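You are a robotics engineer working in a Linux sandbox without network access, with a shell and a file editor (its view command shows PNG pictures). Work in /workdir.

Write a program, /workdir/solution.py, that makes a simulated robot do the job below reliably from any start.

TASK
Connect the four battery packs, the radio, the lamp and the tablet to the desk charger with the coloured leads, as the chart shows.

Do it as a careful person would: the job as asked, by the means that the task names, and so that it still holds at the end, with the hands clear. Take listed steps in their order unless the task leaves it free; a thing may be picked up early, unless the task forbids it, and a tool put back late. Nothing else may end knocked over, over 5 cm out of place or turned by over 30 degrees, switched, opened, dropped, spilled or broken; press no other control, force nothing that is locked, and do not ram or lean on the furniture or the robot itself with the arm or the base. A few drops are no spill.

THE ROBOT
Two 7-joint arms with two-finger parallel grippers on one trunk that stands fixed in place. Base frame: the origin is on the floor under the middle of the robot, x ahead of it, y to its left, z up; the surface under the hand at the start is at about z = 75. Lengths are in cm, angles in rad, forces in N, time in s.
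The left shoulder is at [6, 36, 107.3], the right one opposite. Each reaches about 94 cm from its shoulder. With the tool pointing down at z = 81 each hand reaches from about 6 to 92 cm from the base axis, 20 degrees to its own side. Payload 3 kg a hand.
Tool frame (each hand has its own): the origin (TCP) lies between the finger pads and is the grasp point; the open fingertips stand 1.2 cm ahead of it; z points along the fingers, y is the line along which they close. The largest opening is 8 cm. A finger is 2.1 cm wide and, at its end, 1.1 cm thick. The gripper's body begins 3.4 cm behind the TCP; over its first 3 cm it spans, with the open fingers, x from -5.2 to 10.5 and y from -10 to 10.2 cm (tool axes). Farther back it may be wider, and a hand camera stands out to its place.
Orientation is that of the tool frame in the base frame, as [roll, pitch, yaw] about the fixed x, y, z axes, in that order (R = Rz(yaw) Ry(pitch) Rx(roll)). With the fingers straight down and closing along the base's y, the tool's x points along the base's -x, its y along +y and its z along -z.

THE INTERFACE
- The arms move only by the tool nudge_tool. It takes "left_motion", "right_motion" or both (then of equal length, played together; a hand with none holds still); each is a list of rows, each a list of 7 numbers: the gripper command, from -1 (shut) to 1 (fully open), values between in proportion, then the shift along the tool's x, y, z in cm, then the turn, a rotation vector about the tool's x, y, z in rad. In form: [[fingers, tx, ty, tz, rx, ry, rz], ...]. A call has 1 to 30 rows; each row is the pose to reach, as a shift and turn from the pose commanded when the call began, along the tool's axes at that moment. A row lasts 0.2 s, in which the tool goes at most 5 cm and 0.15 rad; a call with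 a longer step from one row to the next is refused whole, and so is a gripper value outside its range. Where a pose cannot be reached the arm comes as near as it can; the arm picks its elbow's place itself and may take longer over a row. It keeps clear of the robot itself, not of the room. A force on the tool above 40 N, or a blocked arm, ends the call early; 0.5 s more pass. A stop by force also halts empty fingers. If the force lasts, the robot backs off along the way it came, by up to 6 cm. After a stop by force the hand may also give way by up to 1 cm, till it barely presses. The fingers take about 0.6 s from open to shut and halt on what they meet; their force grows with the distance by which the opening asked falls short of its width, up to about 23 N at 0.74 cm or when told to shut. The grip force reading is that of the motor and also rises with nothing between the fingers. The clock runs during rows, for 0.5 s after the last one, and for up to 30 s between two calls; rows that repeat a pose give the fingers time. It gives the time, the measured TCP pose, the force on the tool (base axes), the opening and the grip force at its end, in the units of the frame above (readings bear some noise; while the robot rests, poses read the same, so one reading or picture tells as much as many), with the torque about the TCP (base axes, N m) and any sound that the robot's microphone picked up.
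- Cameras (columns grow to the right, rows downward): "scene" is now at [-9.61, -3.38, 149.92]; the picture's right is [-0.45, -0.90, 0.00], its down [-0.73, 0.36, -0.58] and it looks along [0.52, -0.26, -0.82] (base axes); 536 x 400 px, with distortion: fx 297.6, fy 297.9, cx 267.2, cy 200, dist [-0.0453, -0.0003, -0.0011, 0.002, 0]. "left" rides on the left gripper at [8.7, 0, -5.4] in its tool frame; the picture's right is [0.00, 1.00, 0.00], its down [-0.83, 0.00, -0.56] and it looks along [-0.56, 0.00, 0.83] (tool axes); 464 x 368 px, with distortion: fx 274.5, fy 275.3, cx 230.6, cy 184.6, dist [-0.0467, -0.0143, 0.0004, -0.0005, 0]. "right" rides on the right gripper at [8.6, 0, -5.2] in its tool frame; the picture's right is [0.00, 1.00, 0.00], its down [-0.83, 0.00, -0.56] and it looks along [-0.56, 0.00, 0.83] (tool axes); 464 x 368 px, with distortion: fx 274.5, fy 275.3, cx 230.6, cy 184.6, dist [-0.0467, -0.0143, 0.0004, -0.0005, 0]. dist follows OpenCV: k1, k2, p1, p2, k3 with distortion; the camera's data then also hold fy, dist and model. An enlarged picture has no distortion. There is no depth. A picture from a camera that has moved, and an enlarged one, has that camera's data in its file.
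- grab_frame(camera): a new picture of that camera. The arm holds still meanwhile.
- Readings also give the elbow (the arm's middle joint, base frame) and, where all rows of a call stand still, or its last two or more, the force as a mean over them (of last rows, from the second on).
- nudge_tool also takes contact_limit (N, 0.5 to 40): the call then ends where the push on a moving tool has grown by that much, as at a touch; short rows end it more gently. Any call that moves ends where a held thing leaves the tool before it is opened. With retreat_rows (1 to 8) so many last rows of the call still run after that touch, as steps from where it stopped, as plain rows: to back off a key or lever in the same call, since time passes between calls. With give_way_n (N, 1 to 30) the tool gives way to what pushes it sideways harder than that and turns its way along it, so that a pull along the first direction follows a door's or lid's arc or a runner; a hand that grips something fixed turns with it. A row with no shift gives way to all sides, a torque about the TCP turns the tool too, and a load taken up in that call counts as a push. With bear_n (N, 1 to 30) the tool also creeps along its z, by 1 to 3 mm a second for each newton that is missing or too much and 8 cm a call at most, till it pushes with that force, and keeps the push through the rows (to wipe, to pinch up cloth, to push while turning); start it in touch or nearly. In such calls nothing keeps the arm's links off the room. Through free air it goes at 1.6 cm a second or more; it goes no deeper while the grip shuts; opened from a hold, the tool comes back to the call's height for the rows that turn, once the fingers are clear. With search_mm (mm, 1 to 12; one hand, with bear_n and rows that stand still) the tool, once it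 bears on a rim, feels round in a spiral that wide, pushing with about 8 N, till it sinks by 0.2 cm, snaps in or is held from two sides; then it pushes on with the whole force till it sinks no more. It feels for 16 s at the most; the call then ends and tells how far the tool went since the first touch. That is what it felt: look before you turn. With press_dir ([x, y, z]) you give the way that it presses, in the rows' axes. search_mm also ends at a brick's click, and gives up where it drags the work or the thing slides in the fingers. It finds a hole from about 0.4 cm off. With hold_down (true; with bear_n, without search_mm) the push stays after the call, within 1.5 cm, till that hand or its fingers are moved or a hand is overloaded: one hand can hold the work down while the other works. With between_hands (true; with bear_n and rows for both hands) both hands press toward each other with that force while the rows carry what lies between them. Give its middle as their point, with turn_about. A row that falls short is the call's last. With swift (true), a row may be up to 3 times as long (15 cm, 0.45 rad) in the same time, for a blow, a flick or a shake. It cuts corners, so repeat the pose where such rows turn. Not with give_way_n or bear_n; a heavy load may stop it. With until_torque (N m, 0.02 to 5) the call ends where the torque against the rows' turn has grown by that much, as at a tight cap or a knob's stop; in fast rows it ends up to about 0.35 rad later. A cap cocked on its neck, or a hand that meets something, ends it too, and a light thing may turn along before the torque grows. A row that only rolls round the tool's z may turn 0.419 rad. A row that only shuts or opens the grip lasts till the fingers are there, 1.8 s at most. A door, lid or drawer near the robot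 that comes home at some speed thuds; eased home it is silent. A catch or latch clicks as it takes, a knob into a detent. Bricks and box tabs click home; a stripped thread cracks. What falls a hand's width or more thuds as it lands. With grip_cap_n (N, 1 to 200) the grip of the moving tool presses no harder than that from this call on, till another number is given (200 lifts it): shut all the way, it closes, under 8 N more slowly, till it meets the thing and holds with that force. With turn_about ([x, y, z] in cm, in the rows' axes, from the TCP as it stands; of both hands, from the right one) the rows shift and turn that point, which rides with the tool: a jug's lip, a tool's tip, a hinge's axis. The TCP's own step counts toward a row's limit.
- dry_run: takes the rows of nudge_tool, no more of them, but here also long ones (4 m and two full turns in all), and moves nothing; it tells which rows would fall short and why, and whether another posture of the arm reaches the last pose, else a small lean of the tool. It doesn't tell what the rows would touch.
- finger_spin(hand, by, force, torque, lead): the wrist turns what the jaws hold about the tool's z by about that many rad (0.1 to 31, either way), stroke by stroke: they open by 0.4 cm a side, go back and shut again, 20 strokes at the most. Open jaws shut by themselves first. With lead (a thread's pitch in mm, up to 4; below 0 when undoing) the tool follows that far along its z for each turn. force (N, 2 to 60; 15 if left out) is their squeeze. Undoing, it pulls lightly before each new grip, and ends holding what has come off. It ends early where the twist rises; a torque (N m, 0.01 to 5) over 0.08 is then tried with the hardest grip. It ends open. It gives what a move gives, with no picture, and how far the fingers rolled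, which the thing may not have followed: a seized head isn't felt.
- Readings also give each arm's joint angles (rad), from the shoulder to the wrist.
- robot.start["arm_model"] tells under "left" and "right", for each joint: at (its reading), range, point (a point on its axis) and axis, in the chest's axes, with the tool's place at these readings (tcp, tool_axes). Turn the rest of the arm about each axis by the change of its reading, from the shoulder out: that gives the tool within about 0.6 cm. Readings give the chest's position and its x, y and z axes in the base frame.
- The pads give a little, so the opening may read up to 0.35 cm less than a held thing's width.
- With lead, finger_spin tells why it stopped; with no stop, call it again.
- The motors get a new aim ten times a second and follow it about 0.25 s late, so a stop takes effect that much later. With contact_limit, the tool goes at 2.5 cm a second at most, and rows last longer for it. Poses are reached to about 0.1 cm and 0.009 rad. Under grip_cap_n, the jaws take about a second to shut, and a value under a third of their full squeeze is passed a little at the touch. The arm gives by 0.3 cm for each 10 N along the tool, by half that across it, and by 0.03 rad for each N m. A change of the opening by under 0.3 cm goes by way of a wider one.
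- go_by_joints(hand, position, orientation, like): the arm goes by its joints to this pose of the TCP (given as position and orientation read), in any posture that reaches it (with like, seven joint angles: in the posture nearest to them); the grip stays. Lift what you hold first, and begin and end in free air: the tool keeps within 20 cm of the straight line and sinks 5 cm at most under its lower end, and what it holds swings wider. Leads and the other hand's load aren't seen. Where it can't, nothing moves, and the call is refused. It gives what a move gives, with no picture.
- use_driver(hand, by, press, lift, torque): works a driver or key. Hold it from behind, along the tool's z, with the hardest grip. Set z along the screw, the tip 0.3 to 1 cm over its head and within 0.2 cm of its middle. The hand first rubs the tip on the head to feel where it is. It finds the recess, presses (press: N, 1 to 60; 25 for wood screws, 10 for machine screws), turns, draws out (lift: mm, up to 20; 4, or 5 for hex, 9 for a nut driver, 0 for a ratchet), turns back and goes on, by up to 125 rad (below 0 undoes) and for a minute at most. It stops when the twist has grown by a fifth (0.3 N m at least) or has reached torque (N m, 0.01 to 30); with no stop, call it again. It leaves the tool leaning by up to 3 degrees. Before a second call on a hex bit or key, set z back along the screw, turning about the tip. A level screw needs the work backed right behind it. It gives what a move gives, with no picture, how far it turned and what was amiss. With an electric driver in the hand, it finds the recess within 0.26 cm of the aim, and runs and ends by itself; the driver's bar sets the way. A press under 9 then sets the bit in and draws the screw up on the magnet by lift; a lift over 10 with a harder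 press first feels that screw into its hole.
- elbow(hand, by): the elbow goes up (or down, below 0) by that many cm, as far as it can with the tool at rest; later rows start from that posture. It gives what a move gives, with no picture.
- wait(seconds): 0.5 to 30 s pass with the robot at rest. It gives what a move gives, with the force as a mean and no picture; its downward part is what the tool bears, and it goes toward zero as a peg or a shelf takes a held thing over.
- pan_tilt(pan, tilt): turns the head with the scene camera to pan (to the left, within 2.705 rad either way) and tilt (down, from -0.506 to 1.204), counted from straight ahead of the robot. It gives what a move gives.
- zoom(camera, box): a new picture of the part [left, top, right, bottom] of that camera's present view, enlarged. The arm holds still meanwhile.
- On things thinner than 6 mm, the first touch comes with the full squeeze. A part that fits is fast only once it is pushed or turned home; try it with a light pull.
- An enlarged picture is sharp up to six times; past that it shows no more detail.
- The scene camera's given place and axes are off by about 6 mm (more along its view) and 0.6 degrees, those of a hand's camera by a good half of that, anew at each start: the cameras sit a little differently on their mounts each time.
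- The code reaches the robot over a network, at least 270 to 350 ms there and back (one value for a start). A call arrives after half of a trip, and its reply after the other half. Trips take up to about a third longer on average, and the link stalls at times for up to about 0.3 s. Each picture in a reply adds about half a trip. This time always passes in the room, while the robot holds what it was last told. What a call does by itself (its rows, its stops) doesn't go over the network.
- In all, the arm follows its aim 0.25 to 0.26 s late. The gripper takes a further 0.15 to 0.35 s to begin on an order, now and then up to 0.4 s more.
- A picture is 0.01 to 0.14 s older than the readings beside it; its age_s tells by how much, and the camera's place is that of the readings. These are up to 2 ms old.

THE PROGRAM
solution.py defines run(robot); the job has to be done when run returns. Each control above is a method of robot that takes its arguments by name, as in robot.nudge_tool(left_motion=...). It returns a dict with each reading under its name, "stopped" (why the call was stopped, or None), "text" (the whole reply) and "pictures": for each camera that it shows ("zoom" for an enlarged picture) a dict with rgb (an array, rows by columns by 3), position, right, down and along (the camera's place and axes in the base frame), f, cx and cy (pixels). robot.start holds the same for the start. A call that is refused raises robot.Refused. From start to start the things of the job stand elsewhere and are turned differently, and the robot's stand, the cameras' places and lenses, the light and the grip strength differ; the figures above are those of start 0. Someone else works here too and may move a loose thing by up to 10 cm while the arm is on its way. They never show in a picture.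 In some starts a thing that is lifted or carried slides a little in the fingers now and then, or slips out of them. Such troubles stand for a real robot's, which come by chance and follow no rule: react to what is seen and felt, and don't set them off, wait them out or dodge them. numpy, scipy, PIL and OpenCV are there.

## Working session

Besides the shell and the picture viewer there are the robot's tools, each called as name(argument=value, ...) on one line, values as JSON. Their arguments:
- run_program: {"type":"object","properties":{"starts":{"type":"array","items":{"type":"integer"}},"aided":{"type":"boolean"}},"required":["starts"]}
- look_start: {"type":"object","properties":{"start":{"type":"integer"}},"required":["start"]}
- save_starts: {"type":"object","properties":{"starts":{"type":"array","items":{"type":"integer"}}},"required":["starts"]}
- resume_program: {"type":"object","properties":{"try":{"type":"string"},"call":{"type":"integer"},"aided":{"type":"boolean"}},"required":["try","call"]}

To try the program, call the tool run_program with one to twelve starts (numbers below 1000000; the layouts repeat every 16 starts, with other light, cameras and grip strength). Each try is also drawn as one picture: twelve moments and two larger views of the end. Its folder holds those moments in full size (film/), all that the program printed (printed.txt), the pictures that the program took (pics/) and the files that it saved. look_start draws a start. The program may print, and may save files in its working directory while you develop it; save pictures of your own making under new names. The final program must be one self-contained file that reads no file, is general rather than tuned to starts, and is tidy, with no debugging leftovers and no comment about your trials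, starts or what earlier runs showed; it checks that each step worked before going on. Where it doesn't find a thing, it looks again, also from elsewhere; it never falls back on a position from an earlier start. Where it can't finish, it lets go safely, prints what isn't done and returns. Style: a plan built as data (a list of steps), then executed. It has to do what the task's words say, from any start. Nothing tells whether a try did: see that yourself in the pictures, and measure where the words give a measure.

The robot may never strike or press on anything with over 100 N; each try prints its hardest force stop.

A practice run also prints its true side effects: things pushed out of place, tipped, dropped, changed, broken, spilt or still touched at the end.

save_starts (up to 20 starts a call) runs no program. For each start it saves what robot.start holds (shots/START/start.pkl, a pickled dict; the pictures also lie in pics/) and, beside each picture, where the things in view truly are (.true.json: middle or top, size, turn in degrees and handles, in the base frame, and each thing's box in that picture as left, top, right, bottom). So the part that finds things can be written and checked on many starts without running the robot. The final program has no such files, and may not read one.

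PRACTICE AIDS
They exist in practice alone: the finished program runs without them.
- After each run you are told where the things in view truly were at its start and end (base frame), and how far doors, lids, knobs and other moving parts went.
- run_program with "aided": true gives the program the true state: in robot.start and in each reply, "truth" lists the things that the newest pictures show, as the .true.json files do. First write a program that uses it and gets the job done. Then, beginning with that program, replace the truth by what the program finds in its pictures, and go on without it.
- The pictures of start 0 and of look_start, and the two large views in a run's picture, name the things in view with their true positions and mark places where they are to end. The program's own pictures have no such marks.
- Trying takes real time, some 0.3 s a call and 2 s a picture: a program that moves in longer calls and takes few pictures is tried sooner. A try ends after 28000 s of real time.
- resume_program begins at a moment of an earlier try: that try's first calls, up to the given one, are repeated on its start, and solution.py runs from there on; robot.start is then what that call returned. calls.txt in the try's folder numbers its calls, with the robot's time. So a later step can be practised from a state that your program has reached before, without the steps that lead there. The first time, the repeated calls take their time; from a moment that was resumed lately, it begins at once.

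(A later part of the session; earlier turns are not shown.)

run_program(starts=[0,2,5,7,8,10,13,14], aided=true)

```text
start 0: the program ran to its end; ended at 41 s after 26 calls; force stops 0; side effects: none; picture: runs/009_start0/film.png
truly, at the start (base frame, cm): yellow charging lead middle [34.5, 1.0, 75.2]; yellow barrel plug middle [46.7, 2.2, 75.5], turned -95.0 degrees; yellow barrel plug middle [46.3, -2.6, 75.5], turned -95.0 degrees; black charging lead middle [41.4, -8.7, 75.2]; black barrel plug middle [52.7, -3.7, 75.5], turned -77.0 degrees; black barrel plug middle [53.8, -8.4, 75.5], turned -77.0 degrees; red charging lead middle [37.9, -17.7, 75.2]; red barrel plug middle [49.4, -13.0, 75.5], turned -79.0 degrees; red barrel plug middle [50.1, -17.8, 75.5], turned -80.0 degrees; blue charging lead middle [32.5, -24.7, 75.3]; blue barrel plug middle [44.0, -26.0, 75.5], turned -111.0 degrees; blue barrel plug middle [44.0, -30.7, 75.5], turned -111.0 degrees; green charging lead middle [41.9, -33.6, 75.2]; green flat plug middle [54.1, -35.8, 75.4], turned -111.0 degrees; green small plug middle [52.2, -40.2, 75.4], turned -112.0 degrees; orange charging lead middle [33.3, -44.0, 75.2]
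truly, at the end (base frame, cm): yellow charging lead middle [34.5, 1.0, 75.2]; yellow barrel plug middle [46.7, 2.2, 75.5], turned -95.0 degrees; yellow barrel plug middle [46.3, -2.6, 75.5], turned -95.0 degrees; black charging lead middle [41.4, -8.7, 75.2]; black barrel plug middle [52.7, -3.7, 75.5], turned -77.0 degrees; black barrel plug middle [53.8, -8.4, 75.5], turned -77.0 degrees; red charging lead middle [37.9, -17.7, 75.2]; red barrel plug middle [49.4, -13.0, 75.5], turned -79.0 degrees; red barrel plug middle [50.1, -17.8, 75.5], turned -80.0 degrees; blue charging lead middle [32.5, -24.7, 75.3]; blue barrel plug middle [44.0, -26.0, 75.5], turned -111.0 degrees; blue barrel plug middle [44.0, -30.7, 75.5], turned -111.0 degrees; green charging lead middle [41.9, -33.6, 75.2]; green flat plug middle [54.1, -35.8, 75.4], turned -111.0 degrees; green small plug middle [52.2, -40.2, 75.4], turned -112.0 degrees; orange charging lead middle [33.3, -44.0, 75.2]
82]  []
 l t=5.6 at [ 29.89  47.86 107.96] err [-0.11 -0.14 -0.04] [0.001 0.    0.001] F [-0.2, 0.81, -0.06] T [0.01, 0.02, -0.01] w 8.01 0.1 q [0.14, -1.1, -0.5, 2.81, -0.45, 1.39, -0.02]  []
 r t=8.4 at [ 41.91 -14.93 111.77] err [-0.09  0.07 -0.23] [0.    0.    0.002] F [0.02, 0.65, 0.01] T [0.01, -0.01, 0.01] w 7.99 0.1 q [0.0, -0.49, 0.46, 2.39, 0.23, 1.21, 0.33]  []
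ROUGH 56.802262560588346 -0.9993513159367016
 r t=11.0 at [ 38.61 -27.69 103.98] err [-0.192 -0.091 -0.02 ] [ 0.001  0.002 -0.003] F [-0.05, -0.62, -0.38] T [-0.01, 0.03, 0.01] w 7.99 0.2 q [0.02, -0.9, 0.34, 3.02, 0.26, 0.63, 0.11]  []
 r t=14.3 at [50.79 -2.57 94.94] err [-0.012  0.029 -0.06 ] [ 0.001  0.001 -0.001] F [0.33, 0.6, 0.06] T [0.02, 0.01, -0.01] w 7.99 0.1 q [0.02, 0.4, 0.61, 1.91, -0.02, 1.18, 0.64]  []
 r t=17.2 at [ 50.86 -26.77  95.03] err [ 0.058 -0.171  0.03 ] [ 0.003  0.001 -0.002] F [0.02, -0.81, 0.23] T [-0.01, -0.02, -0.01] w 7.99 0.1 q [-0.27, 0.1, 0.45, 2.24, 0.03, 1.15, 0.18]  []
 r t=20.2 at [ 50.79 -50.56  95.28] err [-0.012  0.039  0.28 ] [ 0.003  0.001 -0.002] F [-0.26, -0.93, 0.21] T [-0.03, 0.02, -0.02] w 7.99 0.1 q [-0.48, 0.12, 0.2, 2.2, -0.12, 1.17, -0.2]  []
 r t=22.5 at [ 50.8  -53.66  88.98] err [-0.002 -0.061 -0.02 ] [-0.002  0.005  0.   ] F [0.1, -0.37, -0.21] T [0.03, 0.02, 0.01] w 7.99 0.0 q [-0.54, 0.12, 0.16, 2.46, -0.04, 0.57, -0.34]  []
 r t=24.9 at [ 47.84 -43.53  91.11] err [0.038 0.069 0.11 ] [-0.002  0.004  0.   ] F [-0.21, 0.41, 0.21] T [0.0, -0.01, -0.03] w 7.99 0.0 q [-0.42, -0.08, 0.25, 2.64, 0.03, 0.58, 0.3]  []
 r t=27.9 at [ 47.77 -23.47  82.79] err [-0.032  0.129 -0.21 ] [-0.002  0.001  0.001] F [-0.31, 0.32, 0.26] T [0.0, 0.01, -0.02] w 7.99 0.1 q [0.04, 0.22, 0.07, 2.61, -1.32, 0.05, 1.42]  []
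 r t=30.8 at [ 48.69 -23.62  89.91] err [-0.112 -0.021 -0.09 ] [-0.001  0.001 -0.004] F [-0.32, 0.23, -0.21] T [0.04, -0.04, 0.02] w 7.99 0.0 q [-0.17, 0.0, 0.45, 2.58, -0.0, 0.56, 0.99]  []
 r t=34.9 at [ 48.74 -23.68  89.94] err [-0.062 -0.081 -0.06 ] [-0.     0.003 -0.003] F [-0.14, -0.45, 0.03] T [0.03, -0.02, 0.0] w 7.99 0.0 q [-0.15, 0.0, 0.43, 2.58, -0.0, 0.56, -0.42]  []
 r t=37.9 at [50.96 -1.54 89.11] err [0.158 0.059 0.11 ] [-0.     0.002  0.001] F [0.44, 0.75, 0.4] T [0.02, -0.02, -0.01] w 7.99 0.1 q [0.18, 0.35, 0.48, 2.15, -0.25, 0.69, 0.83]  []
 r t=40.5 at [47.76 -7.67 85.93] err [-0.042 -0.071 -0.07 ] [ 0.002 -0.003 -0.001] F [0.0, -0.14, 0.04] T [0.0, 0.0, 0.03] w 7.99 0.1 q [0.08, 0.25, 0.45, 2.5, -0.48, 0.24, 0.46]  []

start 2: the program ran to its end; ended at 44 s after 26 calls; force stops 0; side effects: none; picture: runs/009_start2/film.png
truly, at the start (base frame, cm): yellow charging lead middle [48.9, 5.9, 75.2]; yellow barrel plug middle [60.7, 9.4, 75.5], turned -85.0 degrees; yellow barrel plug middle [61.1, 4.6, 75.5], turned -85.0 degrees; black charging lead middle [56.6, 0.9, 75.2]; black barrel plug middle [69.1, 2.8, 75.5], turned -106.0 degrees; black barrel plug middle [67.8, -1.9, 75.5], turned -106.0 degrees; red charging lead middle [57.1, -18.4, 75.2]; red barrel plug middle [66.8, -10.9, 75.5], turned -64.0 degrees; red barrel plug middle [69.0, -15.2, 75.5], turned -64.0 degrees; blue charging lead middle [56.5, -33.5, 75.6]; blue barrel plug middle [66.7, -26.7, 75.5], turned -72.0 degrees; blue barrel plug middle [68.2, -31.3, 75.5], turned -72.0 degrees; green charging lead middle [50.0, -29.6, 75.2]; green flat plug middle [61.7, -33.3, 75.4], turned -118.0 degrees; green small plug middle [59.3, -37.4, 75.4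], turned -118.0 degrees; orange charging lead middle [45.2, -42.3, 75.2]
truly, at the end (base frame, cm): yellow charging lead middle [48.9, 5.9, 75.2]; yellow barrel plug middle [60.7, 9.4, 75.5], turned -85.0 degrees; yellow barrel plug middle [61.1, 4.6, 75.5], turned -85.0 degrees; black charging lead middle [56.6, 0.9, 75.2]; black barrel plug middle [69.1, 2.8, 75.5], turned -106.0 degrees; black barrel plug middle [67.8, -1.9, 75.5], turned -106.0 degrees; red charging lead middle [57.1, -18.4, 75.2]; red barrel plug middle [66.8, -10.9, 75.5], turned -64.0 degrees; red barrel plug middle [69.0, -15.2, 75.5], turned -64.0 degrees; blue charging lead middle [56.5, -33.5, 75.6]; blue barrel plug middle [66.7, -26.7, 75.5], turned -72.0 degrees; blue barrel plug middle [68.2, -31.3, 75.5], turned -72.0 degrees; green charging lead middle [50.0, -29.6, 75.2]; orange charging lead middle [45.2, -42.3, 75.2]; orange flat plug middle [57.5, -41.6, 75.4], turned -98.0 degrees; purple charging lead middle [55.8, -53.7, 75.2]
l t=6.5 at [ 29.7   47.99 107.65] err [-0.3  -0.01 -0.35] [0.001 0.    0.   ] F [0.05, 0.67, -0.32] T [-0.01, 0.0, 0.02] w 8.02 0.1 q [0.12, -1.09, -0.49, 2.82, -0.44, 1.38, -0.04]  []
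 r t=9.1 at [ 41.98 -15.02 111.96] err [-0.02 -0.02 -0.04] [-0.001 -0.     0.002] F [0.23, 0.47, 0.68] T [-0.04, -0.01, -0.02] w 7.99 0.1 q [0.11, -0.47, 0.37, 2.39, 0.18, 1.2, 0.38]  []
ROUGH 71.16334199035695 3.613479726383905
 r t=11.8 at [ 53.26 -22.72 104.17] err [0.097 0.267 0.17 ] [-0.001  0.002  0.004] F [0.85, -0.02, 0.05] T [-0.01, 0.02, 0.01] w 7.99 0.1 q [-0.05, -0.29, 0.35, 2.59, -0.03, 0.45, 0.32]  []
 r t=15.4 at [64.94  1.95 94.97] err [-0.223 -0.063 -0.03 ] [ 0.001 -0.001  0.   ] F [0.11, -0.02, 0.19] T [-0.01, -0.01, -0.05] w 7.99 0.2 q [0.26, 0.87, 0.44, 1.1, -0.14, 1.52, 0.63]  []
 r t=18.5 at [ 65.05 -21.98  95.13] err [-0.113  0.007  0.13 ] [ 0.001 -0.001  0.   ] F [-0.25, -0.64, -0.06] T [0.0, -0.03, -0.01] w 7.99 0.1 q [-0.13, 0.54, 0.41, 1.63, -0.12, 1.35, 0.31]  []
 r t=21.6 at [ 65.06 -46.1   95.03] err [-0.103 -0.113  0.03 ] [ 0.001 -0.001  0.   ] F [0.17, -0.46, 0.08] T [0.02, 0.02, 0.0] w 7.99 0.1 q [-0.39, 0.5, 0.29, 1.66, -0.18, 1.35, -0.05]  []
 r t=24.0 at [ 65.03 -49.    89.01] err [-0.133 -0.013  0.01 ] [-0.002 -0.002 -0.001] F [-0.02, -0.31, -0.17] T [0.0, -0.01, -0.01] w 7.99 0.1 q [-0.48, 0.42, 0.27, 2.01, -0.17, 0.73, -0.1]  []
 r t=26.7 at [ 62.14 -39.    91.  ] err [-0.023 -0.013  0.   ] [-0.001 -0.001  0.   ] F [-0.21, 0.26, 0.01] T [0.0, 0.01, -0.01] w 7.99 0.1 q [-0.3, 0.27, 0.25, 2.17, -0.1, 0.7, 0.52]  []
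 r t=29.8 at [ 62.2  -18.97  83.1 ] err [0.037 0.017 0.1  ] [-0.001  0.003  0.003] F [-0.21, 0.53, -0.35] T [-0.02, 0.01, 0.01] w 7.99 0.0 q [0.11, 0.46, 0.13, 2.23, -0.63, 0.2, 0.82]  []
 r t=32.8 at [ 63.12 -18.96  89.99] err [-0.043  0.027 -0.01 ] [-0.004 -0.003  0.002] F [0.04, 0.43, 0.29] T [-0.01, 0.02, 0.0] w 7.99 0.0 q [0.05, 0.38, 0.25, 2.04, -0.14, 0.73, 1.09]  []
 r t=36.9 at [ 63.2  -19.03  90.08] err [ 0.037 -0.043  0.08 ] [ 0.002 -0.001 -0.   ] F [0.04, 0.08, -0.05] T [0.0, -0.01, -0.01] w 7.99 0.0 q [-0.19, 0.42, 0.5, 2.04, -0.29, 0.76, -0.22]  []
 r t=40.0 at [65.16  3.28 89.08] err [-0.003  0.267  0.08 ] [-0.002  0.001 -0.002] F [0.28, 0.43, -0.31] T [0.01, 0.0, -0.04] w 7.99 0.0 q [0.31, 0.73, 0.35, 1.51, -0.28, 0.95, 0.74]  []
 r t=42.8 at [62.07 -3.05 86.17] err [-0.093 -0.063  0.17 ] [0.001 0.002 0.001] F [0.21, 0.05, -0.01] T [-0.03, -0.02, 0.0] w 7.99 0.0 q [0.11, 0.57, 0.42, 1.97, -0.46, 0.49, 0.34]  []

start 5: the program ran to its end; ended at 42 s after 26 calls; force stops 0; side effects: none; picture: runs/009_start5/film.png
truly, at the start (base frame, cm): yellow charging lead middle [33.9, -7.7, 75.2]; yellow barrel plug middle [46.2, -8.1, 75.6], turned -106.0 degrees; yellow barrel plug middle [45.0, -13.0, 75.6], turned -99.0 degrees; black charging lead middle [47.1, -8.5, 75.2]; black barrel plug middle [58.5, -3.6, 75.5], turned -78.0 degrees; black barrel plug middle [59.4, -8.3, 75.5], turned -78.0 degrees; red charging lead middle [45.7, -16.5, 75.2]; red barrel plug middle [57.7, -13.8, 75.5], turned -89.0 degrees; red barrel plug middle [57.8, -18.6, 75.5], turned -89.0 degrees; blue charging lead middle [40.7, -25.0, 75.2]; blue barrel plug middle [52.4, -28.8, 75.5], turned -120.0 degrees; blue barrel plug middle [50.0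, -33.0, 75.5], turned -120.0 degrees; green charging lead middle [41.6, -48.5, 75.2]; green flat plug middle [52.2, -42.2, 75.4], turned -70.0 degrees; green small plug middle [53.7, -46.7, 75.4], turned -70.0 degrees; orange charging lead middle [46.1, -56.1, 75.2]
truly, at the end (base frame, cm): yellow charging lead middle [33.9, -7.7, 75.2]; yellow barrel plug middle [46.2, -8.1, 75.6], turned -106.0 degrees; yellow barrel plug middle [45.0, -13.0, 75.6], turned -99.0 degrees; black charging lead middle [47.1, -8.5, 75.2]; black barrel plug middle [58.5, -3.6, 75.5], turned -78.0 degrees; black barrel plug middle [59.4, -8.3, 75.5], turned -78.0 degrees; red charging lead middle [45.7, -16.5, 75.2]; red barrel plug middle [57.7, -13.8, 75.5], turned -89.0 degrees; red barrel plug middle [57.8, -18.6, 75.5], turned -89.0 degrees; blue charging lead middle [40.7, -25.0, 75.2]; blue barrel plug middle [52.4, -28.8, 75.5], turned -120.0 degrees; blue barrel plug middle [50.0, -33.0, 75.5], turned -120.0 degrees; green charging lead middle [41.6, -48.5, 75.2]; green flat plug middle [52.2, -42.2, 75.4], turned -70.0 degrees; green small plug middle [53.7, -46.7, 75.4], turned -70.0 degrees; orange charging lead middle [46.1, -56.1, 75.2]

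 l t=5.6 at [ 29.85  48.05 108.09] err [-0.15  0.05  0.09] [ 0. -0. -0.] F [0.35, 0.67, -0.3] T [-0.04, -0.03, 0.01] w 7.99 0.0 q [0.16, -1.1, -0.51, 2.8, -0.46, 1.4, -0.01]  []
 r t=8.8 at [ 41.77 -15.04 112.09] err [-0.23 -0.04  0.09] [-0.001 -0.     0.002] F [-0.03, 0.41, 0.28] T [0.02, 0.03, 0.02] w 8.0 0.0 q [-0.09, -0.52, 0.53, 2.38, 0.27, 1.23, 0.29]  []
ROUGH 61.52244278925773 -5.780230856540759
 r t=11.6 at [ 43.75 -32.55 104.04] err [ 0.228 -0.17   0.04 ] [-0.001 -0.     0.003] F [-0.01, -0.73, -0.26] T [0.0, -0.01, -0.02] w 8.0 0.0 q [-0.14, -0.7, 0.3, 2.91, 0.28, 0.52, -0.1]  []
 r t=14.9 at [55.21 -7.3  95.02] err [-0.312  0.08   0.02 ] [-0.001 -0.001 -0.001] F [0.25, 0.33, -0.16] T [0.0, -0.03, -0.01] w 8.0 0.1 q [-0.06, 0.44, 0.61, 1.84, -0.08, 1.23, 0.57]  []
 r t=17.9 at [ 55.22 -31.4   94.81] err [-0.302 -0.02  -0.19 ] [-0.001 -0.003 -0.001] F [0.21, -0.41, -0.06] T [0.0, -0.04, -0.03] w 8.0 0.1 q [-0.4, 0.22, 0.5, 2.11, -0.07, 1.19, 0.15]  []
 r t=20.8 at [ 55.4  -55.41  94.98] err [-0.122 -0.03  -0.02 ] [ 0.001 -0.001 -0.   ] F [0.19, -0.61, -0.16] T [0.01, 0.03, 0.02] w 8.0 0.0 q [-0.64, 0.29, 0.32, 1.98, -0.21, 1.23, -0.21]  []
 r t=23.2 at [ 55.5  -58.35  88.87] err [-0.022  0.03  -0.13 ] [ 0.002 -0.002 -0.002] F [0.35, 0.11, -0.09] T [-0.04, -0.02, -0.02] w 8.0 0.0 q [-0.73, 0.28, 0.3, 2.25, -0.13, 0.63, -0.33]  []
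 r t=25.7 at [ 52.39 -48.25  90.96] err [-0.132  0.13  -0.04 ] [ 0.001 -0.001 -0.001] F [-0.21, 0.02, 0.22] T [-0.02, 0.02, 0.03] w 8.0 0.1 q [-0.59, 0.07, 0.33, 2.46, -0.04, 0.61, 0.27]  []
 r t=28.6 at [ 52.28 -28.45  82.82] err [-0.242 -0.07  -0.18 ] [-0.003  0.001  0.005] F [-0.4, 0.59, -0.16] T [0.01, 0.03, -0.02] w 8.0 0.1 q [0.1, 0.27, -0.09, 2.58, -0.91, -0.02, 0.92]  []
 r t=31.6 at [ 53.32 -28.28  89.87] err [-0.202  0.1   -0.13 ] [ 0.006 -0.002  0.   ] F [-0.34, -0.11, -0.03] T [0.02, 0.0, 0.01] w 8.0 0.0 q [-0.18, 0.09, 0.33, 2.47, -0.05, 0.58, 0.89]  []
 r t=35.5 at [ 53.52 -28.44  90.1 ] err [-0.002 -0.06   0.1  ] [-0.002  0.001 -0.   ] F [0.03, -0.13, -0.02] T [-0.01, 0.0, 0.02] w 8.0 0.1 q [-0.25, 0.1, 0.4, 2.46, -0.07, 0.6, -0.49]  []
 r t=38.5 at [55.3  -6.17 89.  ] err [-0.222  0.21   0.   ] [-0.006  0.001  0.004] F [0.2, 0.91, -0.01] T [0.01, -0.01, -0.04] w 8.0 0.0 q [0.11, 0.38, 0.44, 2.12, -0.25, 0.7, 0.71]  []
 r t=41.3 at [ 52.29 -12.5   86.19] err [-0.232 -0.12   0.19 ] [-0.     0.003  0.003] F [-0.45, 0.02, 0.33] T [0.04, 0.01, 0.03] w 8.0 0.1 q [-0.05, 0.28, 0.47, 2.45, -0.38, 0.26, 0.24]  []

start 7: the program ran to its end; ended at 41 s after 26 calls; force stops 0; side effects: none; picture: runs/009_start7/film.png
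truly, at the start (base frame, cm): yellow charging lead middle [46.7, 17.2, 75.4]; yellow barrel plug middle [57.7, 23.3, 75.5], turned -69.0 degrees; yellow barrel plug middle [58.5, 18.6, 75.5], turned -75.0 degrees; black charging lead middle [45.7, 8.6, 75.4]; black barrel plug middle [57.7, 7.4, 75.5], turned -104.0 degrees; black barrel plug middle [56.7, 2.7, 75.5], turned -106.0 degrees; red charging lead middle [40.8, -5.6, 75.2]; red barrel plug middle [52.3, -2.3, 75.5], turned -84.0 degrees; red barrel plug middle [53.1, -4.8, 75.5], turned -80.0 degrees; blue charging lead middle [40.7, -11.0, 75.4]; blue barrel plug middle [53.1, -10.5, 75.5], turned -97.0 degrees; blue barrel plug middle [52.2, -15.1, 75.5], turned -101.0 degrees; green charging lead middle [41.9, -18.4, 75.2]; green flat plug middle [54.1, -20.4, 75.4], turned -110.0 degrees; green small plug middle [52.3, -24.8, 75.4], turned -110.0 degrees; orange charging lead middle [46.5, -28.3, 75.2]
truly, at the end (base frame, cm): yellow charging lead middle [46.7, 17.2, 75.4]; yellow barrel plug middle [57.7, 23.3, 75.5], turned -69.0 degrees; yellow barrel plug middle [58.5, 18.6, 75.5], turned -75.0 degrees; black charging lead middle [45.7, 8.6, 75.4]; black barrel plug middle [57.7, 7.4, 75.5], turned -104.0 degrees; black barrel plug middle [56.7, 2.7, 75.5], turned -106.0 degrees; red charging lead middle [40.8, -5.6, 75.2]; red barrel plug middle [52.3, -2.3, 75.5], turned -84.0 degrees; red barrel plug middle [53.1, -4.8, 75.5], turned -80.0 degrees; blue charging lead middle [40.7, -11.0, 75.4]; blue barrel plug middle [53.1, -10.5, 75.5], turned -97.0 degrees; blue barrel plug middle [52.2, -15.1, 75.5], turned -101.0 degrees; green charging lead middle [41.9, -18.4, 75.2]; green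 flat plug middle [54.1, -20.4, 75.4], turned -110.0 degrees; green small plug middle [52.3, -24.8, 75.4], turned -110.0 degrees; orange charging lead middle [46.5, -28.3, 75.2]
1 q [0.64, -0.3, 0.14, 2.32, 0.05, 1.12, 0.75]  []
 l t=5.0 at [ 29.96  47.98 107.95] err [-0.04 -0.02 -0.05] [-0. -0.  0.] F [-0.25, 0.92, -0.12] T [-0.01, 0.01, 0.03] w 8.01 0.0 q [0.15, -1.09, -0.51, 2.8, -0.46, 1.39, -0.01]  []
 r t=7.5 at [ 42.   -14.93 112.02] err [0.   0.07 0.02] [-0. -0.  0.] F [-0.29, 0.51, 0.35] T [-0.01, -0.01, 0.0] w 8.0 0.0 q [0.19, -0.45, 0.3, 2.39, 0.14, 1.2, 0.41]  []
ROUGH 61.40143597228511 13.68524426965351
 r t=10.0 at [ 43.35 -12.99 104.03] err [-0.051 -0.075  0.03 ] [-0.001 -0.002 -0.004] F [-0.06, 0.34, -0.06] T [0.01, -0.02, 0.0] w 8.0 0.1 q [0.13, -0.48, 0.49, 2.71, -0.01, 0.52, 0.62]  []
 r t=13.4 at [55.45 12.07 94.99] err [ 0.049 -0.015 -0.01 ] [0.003 0.    0.002] F [0.45, 0.27, 0.44] T [-0.02, -0.02, 0.05] w 8.0 0.1 q [0.34, 0.81, 0.56, 1.26, -0.15, 1.41, 0.83]  []
 r t=16.3 at [ 55.35 -12.02  95.03] err [-0.051 -0.105  0.03 ] [0.003 0.    0.002] F [-0.67, -0.92, 0.47] T [0.03, -0.02, -0.03] w 8.0 0.0 q [-0.1, 0.37, 0.56, 1.92, -0.04, 1.22, 0.47]  []
 r t=19.3 at [ 55.21 -36.01  94.9 ] err [-0.191 -0.095 -0.1  ] [0.003 0.    0.002] F [-0.29, -0.91, 0.03] T [0.01, 0.0, -0.02] w 8.0 0.0 q [-0.36, 0.2, 0.37, 2.11, -0.07, 1.19, 0.05]  []
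 r t=21.7 at [ 55.36 -38.97  88.93] err [-0.041 -0.055 -0.07 ] [-0.002  0.002  0.   ] F [0.28, -0.05, -0.23] T [0.01, 0.04, -0.05] w 8.0 0.0 q [-0.4, 0.16, 0.33, 2.42, -0.1, 0.58, 0.01]  []
 r t=24.4 at [ 52.37 -28.89  91.03] err [-0.031  0.025  0.03 ] [-0.002  0.003 -0.001] F [-0.31, 0.54, 0.18] T [-0.01, 0.03, 0.03] w 8.0 0.1 q [-0.24, 0.04, 0.39, 2.49, -0.03, 0.61, 0.68]  []
 r t=27.3 at [52.41 -8.99 83.04] err [ 0.009 -0.075  0.04 ] [-0.002  0.003 -0.   ] F [0.13, 0.76, -0.23] T [0.0, 0.05, -0.01] w 8.0 0.1 q [0.2, 0.38, 0.26, 2.34, -0.96, 0.26, 1.34]  []
 r t=30.3 at [53.35 -8.88 89.99] err [-0.051  0.035 -0.01 ] [ 0.004 -0.004  0.002] F [0.03, 0.37, 0.17] T [0.02, 0.02, 0.02] w 8.0 0.0 q [0.03, 0.28, 0.48, 2.23, -0.2, 0.67, 1.36]  []
 r t=34.2 at [53.37 -8.92 89.97] err [-0.031 -0.005 -0.03 ] [ 0.003 -0.001 -0.003] F [0.4, 0.03, -0.13] T [-0.02, -0.01, -0.02] w 8.0 0.0 q [-0.19, 0.32, 0.7, 2.23, -0.32, 0.69, 0.05]  []
 r t=37.2 at [55.39 13.09 89.08] err [-0.011  0.005  0.08 ] [0.004 0.002 0.001] F [0.5, 0.26, 0.18] T [0.0, -0.03, -0.05] w 8.0 0.0 q [0.37, 0.72, 0.5, 1.58, -0.4, 0.94, 1.01]  []
 r t=39.9 at [52.43  7.04 86.02] err [ 0.029 -0.045  0.02 ] [0.004 0.001 0.001] F [-0.53, -0.11, -0.11] T [-0.02, 0.0, 0.04] w 8.0 0.1 q [0.24, 0.56, 0.51, 2.02, -0.63, 0.51, 0.69]  []

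start 8: the program ran to its end; ended at 41 s after 26 calls; force stops 0; side effects: none; picture: runs/009_start8/film.png
truly, at the start (base frame, cm): yellow charging lead middle [45.0, 11.6, 75.3]; yellow barrel plug middle [56.6, 15.7, 75.5], turned -82.0 degrees; yellow barrel plug middle [57.3, 11.0, 75.6], turned -82.0 degrees; black charging lead middle [40.8, -6.2, 74.9]; black barrel plug middle [53.5, -3.3, 75.5], turned -87.0 degrees; black barrel plug middle [52.1, -9.6, 75.6], turned -89.0 degrees; red charging lead middle [54.6, 7.0, 75.2]; red barrel plug middle [66.4, 3.5, 75.5], turned -118.0 degrees; red barrel plug middle [64.1, -0.8, 75.5], turned -118.0 degrees; blue charging lead middle [51.9, -9.0, 75.2]; blue barrel plug middle [64.0, -8.4, 75.5], turned -101.0 degrees; blue barrel plug middle [63.7, -13.4, 75.5], turned -96.0 degrees; green charging lead middle [51.9, -22.8, 75.3]; green flat plug middle [62.9, -19.6, 75.4], turned -97.0 degrees; green small plug middle [64.8, -24.5, 75.4], turned -87.0 degrees; orange charging lead middle [44.6, -24.9, 75.2]
truly, at the end (base frame, cm): yellow charging lead middle [45.0, 11.6, 75.3]; yellow barrel plug middle [56.6, 15.7, 75.5], turned -82.0 degrees; yellow barrel plug middle [57.3, 11.0, 75.6], turned -82.0 degrees; black charging lead middle [40.8, -6.2, 74.9]; black barrel plug middle [53.5, -3.3, 75.5], turned -87.0 degrees; black barrel plug middle [52.1, -9.6, 75.6], turned -89.0 degrees; red charging lead middle [54.6, 7.0, 75.2]; red barrel plug middle [66.4, 3.5, 75.5], turned -118.0 degrees; red barrel plug middle [64.1, -0.8, 75.5], turned -118.0 degrees; blue charging lead middle [51.9, -9.0, 75.2]; blue barrel plug middle [64.0, -8.4, 75.5], turned -101.0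 degrees; blue barrel plug middle [63.7, -13.4, 75.5], turned -96.0 degrees; green charging lead middle [51.9, -22.8, 75.3]; green flat plug middle [62.9, -19.6, 75.4], turned -97.0 degrees; orange charging lead middle [44.6, -24.9, 75.2]; orange flat plug middle [57.6, -23.8, 75.4], turned -97.0 degrees
-0.24] T [-0.07, 0.04, 0.02] w 8.0 0.0 q [-0.02, -1.0, -0.38, 2.81, -0.33, 1.31, -0.14]  []
 r t=8.1 at [ 41.87 -15.2  111.96] err [-0.13 -0.2  -0.04] [-0. -0.  0.] F [-0.25, 0.32, 0.36] T [0.01, -0.01, -0.01] w 8.0 0.1 q [0.23, -0.46, 0.26, 2.4, 0.12, 1.19, 0.42]  []
ROUGH 71.97730299458547 15.12276170370943
 r t=10.6 at [ 53.85 -11.41 104.04] err [-0.127  0.067  0.04 ] [0.001 0.    0.002] F [0.84, 0.5, -0.15] T [-0.01, 0.02, -0.01] w 8.0 0.1 q [0.08, -0.14, 0.41, 2.42, -0.27, 0.51, 0.71]  []
 r t=13.9 at [64.88 11.01 95.91] err [-1.097 -2.513  0.91 ] [-0.001 -0.079 -0.   ] F [1.1, -0.1, 0.6] T [-0.02, -0.02, -0.03] w 8.0 0.1 q [0.51, 1.17, 0.42, 0.51, -0.21, 1.71, 0.71]  ['right hand out of reach, approached as far as the arm can: row 8 (row 8: the arm is stretched; short by 3.0 cm and 0.07 rad)']
 r t=17.0 at [ 65.76 -10.4   94.85] err [-0.217  0.077 -0.15 ] [-0.001  0.003  0.001] F [0.2, -0.71, -0.07] T [0.03, 0.02, -0.04] w 8.0 0.0 q [0.03, 0.69, 0.46, 1.41, -0.14, 1.42, 0.48]  []
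 r t=19.9 at [ 65.8  -34.61  95.03] err [-0.177 -0.133  0.03 ] [-0.001  0.001  0.001] F [0.0, -0.58, -0.18] T [-0.01, 0.03, 0.0] w 8.0 0.0 q [-0.29, 0.51, 0.37, 1.66, -0.16, 1.36, 0.13]  []
 r t=22.3 at [ 65.68 -37.54  88.91] err [-0.297 -0.063 -0.09 ] [-0.001  0.005  0.004] F [0.1, -0.02, -0.3] T [-0.03, 0.01, 0.01] w 8.0 0.2 q [-0.36, 0.42, 0.34, 2.04, -0.21, 0.73, 0.11]  []
 r t=24.7 at [ 63.03 -27.59  90.83] err [ 0.053 -0.113 -0.17 ] [-0.001 -0.002  0.002] F [0.12, 0.45, 0.29] T [-0.03, -0.02, -0.01] w 8.0 0.1 q [-0.16, 0.32, 0.31, 2.12, -0.15, 0.72, 0.75]  []
 r t=27.6 at [62.75 -7.33 82.83] err [-0.227  0.147 -0.17 ] [-0.     0.003  0.003] F [0.39, 0.43, -0.2] T [0.0, -0.03, 0.0] w 8.0 0.0 q [0.26, 0.57, 0.19, 2.03, -0.68, 0.35, 1.02]  []
 r t=30.5 at [63.87 -7.45 90.04] err [-0.107  0.027  0.04 ] [0.004 0.002 0.   ] F [-0.04, 0.2, 0.3] T [-0.01, -0.01, -0.01] w 8.0 0.1 q [0.19, 0.51, 0.3, 1.84, -0.19, 0.82, 1.28]  []
 r t=34.3 at [63.87 -7.59 89.89] err [-0.107 -0.113 -0.11 ] [-0.003  0.001  0.002] F [-0.06, 0.26, 0.3] T [0.01, 0.0, -0.02] w 8.0 0.1 q [-0.03, 0.56, 0.54, 1.83, -0.38, 0.85, -0.01]  []
 r t=37.2 at [65.68 14.24 88.89] err [-0.297 -0.283 -0.11 ] [-0.    -0.003  0.002] F [0.42, 0.17, 0.33] T [0.0, 0.03, -0.02] w 8.0 0.1 q [0.49, 1.01, 0.38, 1.02, -0.35, 1.16, 0.83]  []
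 r t=39.9 at [62.82  8.3  85.98] err [-0.157 -0.223 -0.02 ] [ 0.004 -0.     0.001] F [-0.32, -0.23, 0.05] T [-0.01, 0.0, -0.03] w 8.0 0.0 q [0.27, 0.76, 0.45, 1.65, -0.54, 0.64, 0.49]  []

start 10: the program ran to its end; ended at 42 s after 26 calls; force stops 0; side effects: none; picture: runs/009_start10/film.png
truly, at the start (base frame, cm): yellow charging lead middle [48.3, 24.4, 75.2]; yellow barrel plug middle [60.3, 21.8, 75.5], turned -113.0 degrees; yellow barrel plug middle [58.4, 17.4, 75.5], turned -113.0 degrees; black charging lead middle [44.7, 3.1, 75.3]; black barrel plug middle [53.6, 12.1, 75.5], turned -54.0 degrees; black barrel plug middle [56.0, 7.4, 75.5], turned -57.0 degrees; red charging lead middle [41.3, 1.0, 75.5]; red barrel plug middle [52.7, -2.1, 75.6], turned -103.0 degrees; red barrel plug middle [52.9, 4.0, 75.6], turned -67.0 degrees; blue charging lead middle [46.9, -18.4, 75.2]; blue barrel plug middle [59.2, -19.1, 75.5], turned -105.0 degrees; blue barrel plug middle [58.0, -23.8, 75.5], turned -105.0 degrees; green charging lead middle [38.8, -18.4, 75.3]; green flat plug middle [51.1, -19.3, 75.4], turned -105.0 degrees; green small plug middle [49.6, -23.9, 75.4], turned -105.0 degrees; orange charging lead middle [47.4, -39.2, 75.2]
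truly, at the end (base frame, cm): yellow charging lead middle [48.3, 24.4, 75.2]; yellow barrel plug middle [60.3, 21.8, 75.5], turned -113.0 degrees; yellow barrel plug middle [58.4, 17.4, 75.5], turned -113.0 degrees; black charging lead middle [44.7, 3.1, 75.3]; black barrel plug middle [53.6, 12.1, 75.5], turned -54.0 degrees; black barrel plug middle [56.0, 7.4, 75.5], turned -57.0 degrees; red charging lead middle [41.3, 1.0, 75.5]; red barrel plug middle [52.7, -2.1, 75.6], turned -103.0 degrees; red barrel plug middle [52.9, 4.0, 75.6], turned -67.0 degrees; blue charging lead middle [46.9, -18.4, 75.2]; blue barrel plug middle [59.2, -19.1, 75.5], turned -105.0 degrees; blue barrel plug middle [58.0, -23.8, 75.5], turned -105.0 degrees; green charging lead middle [38.8, -18.4, 75.3]; green flat plug middle [51.1, -19.3, 75.4], turned -105.0 degrees; green small plug middle [49.6, -23.9, 75.4], turned -105.0 degrees; orange charging lead middle [47.4, -39.2, 75.2]
73]  []
 l t=5.9 at [ 29.97  47.96 108.19] err [-0.03 -0.04  0.19] [ 0.001 -0.    -0.   ] F [-0.22, 1.08, -0.07] T [-0.02, -0.02, -0.03] w 8.0 0.1 q [0.09, -1.07, -0.46, 2.8, -0.41, 1.38, -0.06]  []
 r t=8.6 at [ 41.77 -14.86 112.1 ] err [-0.23  0.14  0.1 ] [-0.001  0.    -0.001] F [0.03, 0.48, 0.34] T [0.02, 0.02, 0.0] w 8.01 0.1 q [0.11, -0.47, 0.37, 2.39, 0.18, 1.21, 0.38]  []
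ROUGH 61.60550259002725 14.522638838952007
 r t=11.2 at [ 43.6  -12.05 104.11] err [-0.006  0.027  0.11 ] [ 0.003 -0.003 -0.003] F [0.28, 0.28, -0.24] T [-0.01, -0.03, 0.01] w 8.01 0.0 q [0.06, -0.48, 0.58, 2.69, 0.05, 0.52, 0.59]  []
 r t=14.6 at [55.83 12.85 95.03] err [ 0.224 -0.073  0.03 ] [-0.     0.004  0.001] F [0.23, -0.08, 0.36] T [-0.03, -0.03, 0.03] w 8.01 0.0 q [0.31, 0.87, 0.63, 1.19, -0.22, 1.45, 0.87]  []
 r t=17.6 at [ 55.43 -11.01  95.15] err [-0.176  0.067  0.15 ] [-0.     0.003 -0.   ] F [-0.33, -0.88, 0.01] T [-0.01, 0.01, -0.01] w 8.01 0.0 q [-0.21, 0.42, 0.69, 1.9, -0.11, 1.23, 0.54]  []
 r t=20.6 at [ 55.64 -35.03  94.73] err [ 0.034  0.047 -0.27 ] [-0.     0.003 -0.   ] F [-0.02, -0.57, 0.06] T [-0.01, 0.02, 0.0] w 8.01 0.1 q [-0.49, 0.23, 0.52, 2.1, -0.11, 1.2, 0.1]  []
 r t=23.0 at [ 55.63 -38.05  88.84] err [ 0.024  0.027 -0.16 ] [0.004 0.004 0.002] F [0.21, -0.3, -0.13] T [-0.02, -0.02, -0.01] w 8.01 0.0 q [-0.54, 0.18, 0.48, 2.4, -0.14, 0.59, 0.06]  []
 r t=25.6 at [ 52.59 -28.03  90.9 ] err [-0.016  0.047 -0.1  ] [ 0.    -0.003  0.002] F [-0.17, 0.23, 0.07] T [0.01, 0.02, 0.02] w 8.01 0.0 q [-0.37, 0.06, 0.54, 2.49, -0.05, 0.6, 0.7]  []
 r t=28.5 at [52.53 -8.15 83.03] err [-0.076 -0.073  0.03 ] [0.003 0.002 0.005] F [0.17, 0.57, -0.07] T [-0.02, 0.02, -0.02] w 8.01 0.0 q [0.11, 0.41, 0.36, 2.32, -1.02, 0.3, 1.39]  []
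 r t=31.5 at [53.54 -8.14 89.91] err [-0.066 -0.063 -0.09 ] [ 0.    -0.    -0.001] F [-0.11, -0.17, -0.17] T [-0.01, -0.01, 0.03] w 8.01 0.1 q [-0.05, 0.31, 0.58, 2.21, -0.26, 0.69, 1.42]  []
 r t=35.5 at [53.6  -8.11 90.05] err [-0.006 -0.033  0.05 ] [0.001 0.001 0.001] F [0.02, -0.14, -0.14] T [0.0, 0.0, -0.01] w 8.01 0.1 q [-0.3, 0.39, 0.84, 2.2, -0.44, 0.73, 0.13]  []
 r t=38.4 at [55.38 13.81 89.05] err [-0.226 -0.113  0.05 ] [ 0.002 -0.002 -0.002] F [0.16, 0.63, 0.41] T [-0.02, -0.01, -0.01] w 8.01 0.1 q [0.32, 0.77, 0.59, 1.55, -0.49, 0.97, 1.06]  []
 r t=41.2 at [52.5   7.95 86.11] err [-0.106  0.027  0.11 ] [0.003 0.003 0.   ] F [-0.39, -0.22, 0.38] T [0.02, 0.02, 0.02] w 8.01 0.1 q [0.17, 0.6, 0.6, 1.98, -0.72, 0.55, 0.75]  []

start 13: the program ran to its end; ended at 42 s after 26 calls; force stops 0; side effects: none; picture: runs/009_start13/film.png
truly, at the start (base frame, cm): yellow charging lead middle [54.9, 9.8, 75.2]; yellow barrel plug middle [67.1, 12.1, 75.5], turned -91.0 degrees; yellow barrel plug middle [67.0, 7.3, 75.5], turned -91.0 degrees; black charging lead middle [54.1, 3.4, 75.2]; black barrel plug middle [66.4, 3.8, 75.5], turned -99.0 degrees; black barrel plug middle [65.6, -0.9, 75.5], turned -99.0 degrees; red charging lead middle [55.4, -4.7, 76.5]; red barrel plug middle [67.4, -2.7, 75.5], turned -103.0 degrees; red barrel plug middle [67.1, -7.5, 75.5], turned -46.0 degrees; blue charging lead middle [54.4, -9.7, 75.3]; blue barrel plug middle [65.9, -14.3, 75.5], turned -125.0 degrees; blue barrel plug middle [63.1, -18.2, 75.5], turned -123.0 degrees; green charging lead middle [56.8, -29.5, 75.2]; green flat plug middle [69.0, -28.0, 75.4], turned -94.0 degrees; green small plug middle [68.6, -32.8, 75.4],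 turned -94.0 degrees; orange charging lead middle [52.5, -44.0, 75.2]
truly, at the end (base frame, cm): yellow charging lead middle [54.9, 9.8, 75.2]; yellow barrel plug middle [67.1, 12.1, 75.5], turned -91.0 degrees; yellow barrel plug middle [67.0, 7.3, 75.5], turned -91.0 degrees; black charging lead middle [54.1, 3.4, 75.2]; black barrel plug middle [66.4, 3.8, 75.5], turned -99.0 degrees; black barrel plug middle [65.6, -0.9, 75.5], turned -99.0 degrees; red charging lead middle [55.4, -4.7, 76.5]; red barrel plug middle [67.4, -2.7, 75.5], turned -103.0 degrees; red barrel plug middle [67.1, -7.5, 75.5], turned -46.0 degrees; blue charging lead middle [54.4, -9.7, 75.3]; blue barrel plug middle [65.9, -14.3, 75.5], turned -125.0 degrees; blue barrel plug middle [63.1, -18.2, 75.5], turned -123.0 degrees; green charging lead middle [56.8, -29.5, 75.2]; green flat plug middle [69.0, -28.0, 75.4], turned -94.0 degrees; orange charging lead middle [52.5, -44.0, 75.2]; orange flat plug middle [62.9, -37.5, 75.4], turned -70.0 degrees
1, 0.03, 0.0] w 8.02 0.0 q [0.01, -1.05, -0.41, 2.83, -0.36, 1.34, -0.11]  []
 r t=7.9 at [ 41.82 -14.76 112.08] err [-0.18  0.24  0.08] [0.    0.    0.001] F [0.16, 0.52, 0.56] T [0.03, 0.02, 0.02] w 7.98 0.0 q [0.2, -0.46, 0.29, 2.39, 0.14, 1.2, 0.42]  []
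ROUGH 76.0553016495394 9.234086855196539
 r t=10.7 at [ 58.11 -17.47 104.06] err [ 0.055 -0.104  0.06 ] [-0.001  0.002  0.003] F [0.42, 0.04, 0.19] T [-0.02, 0.0, 0.0] w 7.98 0.1 q [0.03, -0.09, 0.32, 2.38, -0.23, 0.48, 0.54]  []
 r t=14.1 at [68.85  4.86 95.71] err [-1.205 -2.774  0.71 ] [-0.003 -0.079 -0.   ] F [0.3, 0.1, -0.5] T [0.0, -0.04, -0.01] w 7.98 0.0 q [0.43, 1.15, 0.35, 0.54, -0.17, 1.71, 0.61]  ['right hand out of reach, approached as far as the arm can: row 8 (row 8: the arm is stretched; short by 3.2 cm and 0.07 rad)']
 r t=17.2 at [ 69.82 -16.53  94.9 ] err [-0.235 -0.164 -0.1  ] [0.004 0.001 0.   ] F [0.14, -0.53, 0.12] T [-0.01, 0.01, -0.02] w 7.98 0.1 q [0.01, 0.75, 0.38, 1.29, -0.14, 1.48, 0.37]  []
 r t=20.3 at [ 70.08 -40.81  94.89] err [ 0.025 -0.444 -0.11 ] [0.004 0.001 0.   ] F [0.09, -0.34, -0.34] T [0.02, -0.02, 0.0] w 7.98 0.0 q [-0.29, 0.65, 0.29, 1.42, -0.18, 1.45, 0.03]  []
 r t=22.7 at [ 69.98 -43.47  88.81] err [-0.075 -0.104 -0.19 ] [-0.     0.004  0.004] F [0.32, -0.24, -0.58] T [0.04, -0.02, 0.02] w 7.98 0.1 q [-0.38, 0.53, 0.28, 1.84, -0.2, 0.8, 0.01]  []
 r t=25.3 at [ 66.82 -33.4   90.72] err [-0.235 -0.034 -0.28 ] [0.005 0.005 0.002] F [-0.17, 0.03, 0.06] T [0.01, 0.01, 0.0] w 7.98 0.1 q [-0.19, 0.4, 0.24, 1.99, -0.13, 0.78, 0.62]  []
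 r t=28.3 at [ 66.86 -13.39  83.04] err [-0.195 -0.024  0.04 ] [ 0.007  0.001 -0.002] F [-0.09, 0.24, -0.07] T [-0.02, 0.01, 0.0] w 7.98 0.0 q [0.18, 0.59, 0.15, 2.0, -0.56, 0.31, 0.82]  []
 r t=31.3 at [ 67.98 -13.28  89.98] err [-0.075  0.086 -0.02 ] [0.003 0.001 0.002] F [-0.09, 0.16, -0.05] T [0.02, 0.0, 0.03] w 7.98 0.0 q [0.15, 0.55, 0.22, 1.77, -0.15, 0.84, 1.14]  []
 r t=35.3 at [ 67.84 -13.36  90.03] err [-0.215  0.006  0.03 ] [ 0.003 -0.001  0.002] F [-0.12, -0.21, -0.06] T [-0.01, -0.01, -0.03] w 7.98 0.1 q [-0.07, 0.58, 0.47, 1.77, -0.33, 0.87, -0.15]  []
 r t=38.3 at [70.1   8.58 88.73] err [ 0.045 -0.054 -0.27 ] [-0.002 -0.     0.004] F [0.1, 0.16, 0.15] T [0.01, 0.01, 0.0] w 7.98 0.0 q [0.44, 1.01, 0.3, 1.0, -0.28, 1.16, 0.71]  []
 r t=41.1 at [66.79  2.61 86.12] err [-0.265 -0.024  0.12 ] [ 0.001 -0.003 -0.003] F [-0.26, -0.5, -0.27] T [0.01, -0.05, -0.01] w 7.98 0.0 q [0.22, 0.74, 0.39, 1.66, -0.45, 0.62, 0.34]  []

start 14: the program ran to its end; ended at 42 s after 26 calls; force stops 0; side effects: none; picture: runs/009_start14/film.png
truly, at the start (base frame, cm): yellow charging lead middle [29.6, 4.8, 75.2]; yellow barrel plug middle [39.1, 11.1, 75.5], turned -69.0 degrees; yellow barrel plug middle [42.1, 8.2, 75.5], turned -73.0 degrees; black charging lead middle [31.9, -0.7, 76.4]; black barrel plug middle [43.7, 2.8, 75.7], turned -73.0 degrees; black barrel plug middle [43.9, -2.0, 75.5], turned -100.0 degrees; red charging lead middle [41.8, -0.8, 75.2]; red barrel plug middle [53.2, 3.5, 75.5], turned -80.0 degrees; red barrel plug middle [54.1, -1.2, 75.5], turned -80.0 degrees; blue charging lead middle [38.6, -17.9, 75.2]; blue barrel plug middle [50.6, -15.0, 75.5], turned -87.0 degrees; blue barrel plug middle [50.8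, -19.8, 75.5], turned -87.0 degrees; green charging lead middle [39.0, -27.9, 75.2]; green flat plug middle [50.9, -24.6, 75.4], turned -86.0 degrees; green small plug middle [51.1, -29.4, 75.4], turned -86.0 degrees; orange charging lead middle [31.2, -36.0, 75.2]
truly, at the end (base frame, cm): yellow charging lead middle [29.6, 4.8, 75.2]; yellow barrel plug middle [39.1, 11.1, 75.5], turned -69.0 degrees; yellow barrel plug middle [42.1, 8.2, 75.5], turned -73.0 degrees; black charging lead middle [31.9, -0.7, 76.4]; black barrel plug middle [43.7, 2.8, 75.7], turned -73.0 degrees; black barrel plug middle [43.9, -2.0, 75.5], turned -100.0 degrees; red charging lead middle [41.8, -0.8, 75.2]; red barrel plug middle [53.2, 3.5, 75.5], turned -80.0 degrees; red barrel plug middle [54.1, -1.2, 75.5], turned -80.0 degrees; blue charging lead middle [38.6, -17.9, 75.2]; blue barrel plug middle [50.6, -15.0, 75.5], turned -87.0 degrees; blue barrel plug middle [50.8, -19.8, 75.5], turned -87.0 degrees; green charging lead middle [39.0, -27.9, 75.2]; green flat plug middle [50.9, -24.6, 75.4], turned -86.0 degrees; green small plug middle [51.1, -29.4, 75.4], turned -86.0 degrees; orange charging lead middle [31.2, -36.0, 75.2]
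72]  []
 l t=5.0 at [ 29.99  48.   107.98] err [-0.01  0.   -0.02] [-0.    -0.     0.001] F [-0.19, 0.52, -0.18] T [-0.04, -0.03, 0.01] w 7.99 0.1 q [0.09, -1.06, -0.46, 2.81, -0.41, 1.36, -0.06]  []
 r t=7.9 at [ 41.88 -14.85 111.97] err [-0.12  0.15 -0.03] [0.    0.002 0.001] F [0.09, 0.27, 0.09] T [0.0, -0.01, -0.01] w 7.98 0.1 q [0.03, -0.48, 0.44, 2.39, 0.21, 1.21, 0.35]  []
ROUGH 55.538426168246936 10.106250886820845
 r t=10.5 at [ 37.48 -16.44 104.  ] err [-0.058  0.054  0.   ] [ 0. -0. -0.] F [-0.1, -0.16, 0.11] T [-0.01, -0.01, -0.03] w 7.98 0.1 q [0.12, -0.78, 0.58, 2.89, 0.29, 0.62, 0.41]  []
 r t=14.0 at [49.56  8.6  95.08] err [0.022 0.094 0.08 ] [-0.001 -0.003  0.002] F [0.27, 0.21, 0.19] T [-0.01, -0.05, -0.02] w 7.98 0.1 q [0.13, 0.63, 0.73, 1.65, -0.16, 1.25, 0.88]  []
 r t=17.0 at [ 49.48 -15.52  94.89] err [-0.058 -0.026 -0.11 ] [-0.001 -0.003  0.001] F [0.21, -0.81, -0.06] T [0.02, -0.01, 0.02] w 7.98 0.1 q [-0.33, 0.19, 0.74, 2.19, 0.01, 1.14, 0.42]  []
 r t=20.1 at [ 49.54 -39.44  94.93] err [ 0.002  0.054 -0.07 ] [-0.001 -0.003  0.002] F [0.06, -0.66, -0.02] T [0.0, 0.01, -0.02] w 7.98 0.0 q [-0.56, 0.04, 0.5, 2.32, -0.05, 1.14, -0.04]  []
 r t=22.5 at [ 49.53 -42.49  88.92] err [-0.008  0.004 -0.08 ] [ 0.004 -0.002  0.002] F [0.31, -0.47, -0.29] T [0.0, 0.02, -0.01] w 7.98 0.1 q [-0.6, 0.02, 0.45, 2.6, -0.01, 0.52, -0.14]  []
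 r t=25.2 at [ 46.44 -32.49  90.95] err [-0.098  0.004 -0.05 ] [-0.001 -0.003 -0.001] F [-0.48, 0.45, -0.26] T [0.0, 0.0, 0.0] w 7.98 0.1 q [-0.55, -0.16, 0.66, 2.7, 0.18, 0.57, 0.46]  []
 r t=28.3 at [ 46.56 -12.52  82.88] err [ 0.022 -0.026 -0.12 ] [ 0.002 -0.002  0.001] F [-0.02, 0.54, -0.07] T [-0.01, -0.03, 0.01] w 7.98 0.1 q [-0.12, 0.3, 0.52, 2.51, -1.29, 0.26, 1.61]  []
 r t=31.4 at [ 47.53 -12.54  89.99] err [-0.008 -0.046 -0.01 ] [-0.003 -0.001  0.002] F [0.02, 0.31, 0.06] T [0.0, 0.01, -0.02] w 7.98 0.0 q [-0.36, 0.13, 0.86, 2.47, -0.18, 0.6, 1.34]  []
 r t=35.4 at [ 47.53 -12.52  89.98] err [-0.008 -0.026 -0.02 ] [-0.001 -0.001 -0.   ] F [-0.08, 0.09, 0.18] T [0.03, -0.03, 0.0] w 7.98 0.0 q [-0.54, 0.17, 1.03, 2.47, -0.26, 0.6, -0.0]  []
 r t=38.4 at [49.56  9.47 88.93] err [ 0.022 -0.036 -0.07 ] [0.001 0.003 0.   ] F [0.15, 0.62, -0.13] T [-0.01, 0.01, 0.01] w 7.98 0.0 q [0.18, 0.6, 0.69, 1.88, -0.5, 0.84, 1.12]  []
 r t=41.2 at [46.48  3.51 85.97] err [-0.058  0.004 -0.03 ] [0.003 0.003 0.003] F [-0.01, 0.06, 0.01] T [0.03, 0.03, -0.02] w 7.98 0.1 q [0.06, 0.45, 0.67, 2.25, -0.77, 0.44, 0.84]  []
```

```bash
cd /workdir; ls runs; grep -h -E "ROUGH|reach|stop" runs/0{09,1?}*/printed.txt | cut -c1-330
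```

```text
002_start0
003_start0
004_start0
005_start0
006_start0
007_start0
008_start0
009_start0
009_start10
009_start13
009_start14
009_start2
009_start5
009_start7
009_start8
ROUGH 56.802262560588346 -0.9993513159367016
ROUGH 61.60550259002725 14.522638838952007
ROUGH 76.0553016495394 9.234086855196539
 r t=14.1 at [68.85  4.86 95.71] err [-1.205 -2.774  0.71 ] [-0.003 -0.079 -0.   ] F [0.3, 0.1, -0.5] T [0.0, -0.04, -0.01] w 7.98 0.0 q [0.43, 1.15, 0.35, 0.54, -0.17, 1.71, 0.61]  ['right hand out of reach, approached as far as the arm can: row 8 (row 8: the arm is stretched; short by 3.2 cm and 0.07 rad)']
ROUGH 55.538426168246936 10.106250886820845
ROUGH 71.16334199035695 3.613479726383905
ROUGH 61.52244278925773 -5.780230856540759
ROUGH 61.40143597228511 13.68524426965351
ROUGH 71.97730299458547 15.12276170370943
 r t=13.9 at [64.88 11.01 95.91] err [-1.097 -2.513  0.91 ] [-0.001 -0.079 -0.   ] F [1.1, -0.1, 0.6] T [-0.02, -0.02, -0.03] w 8.0 0.1 q [0.51, 1.17, 0.42, 0.51, -0.21, 1.71, 0.71]  ['right hand out of reach, approached as far as the arm can: row 8 (row 8: the arm is stretched; short by 3.0 cm and 0.07 rad)']grep: runs/01?*/printed.txt: No such file or directory
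```

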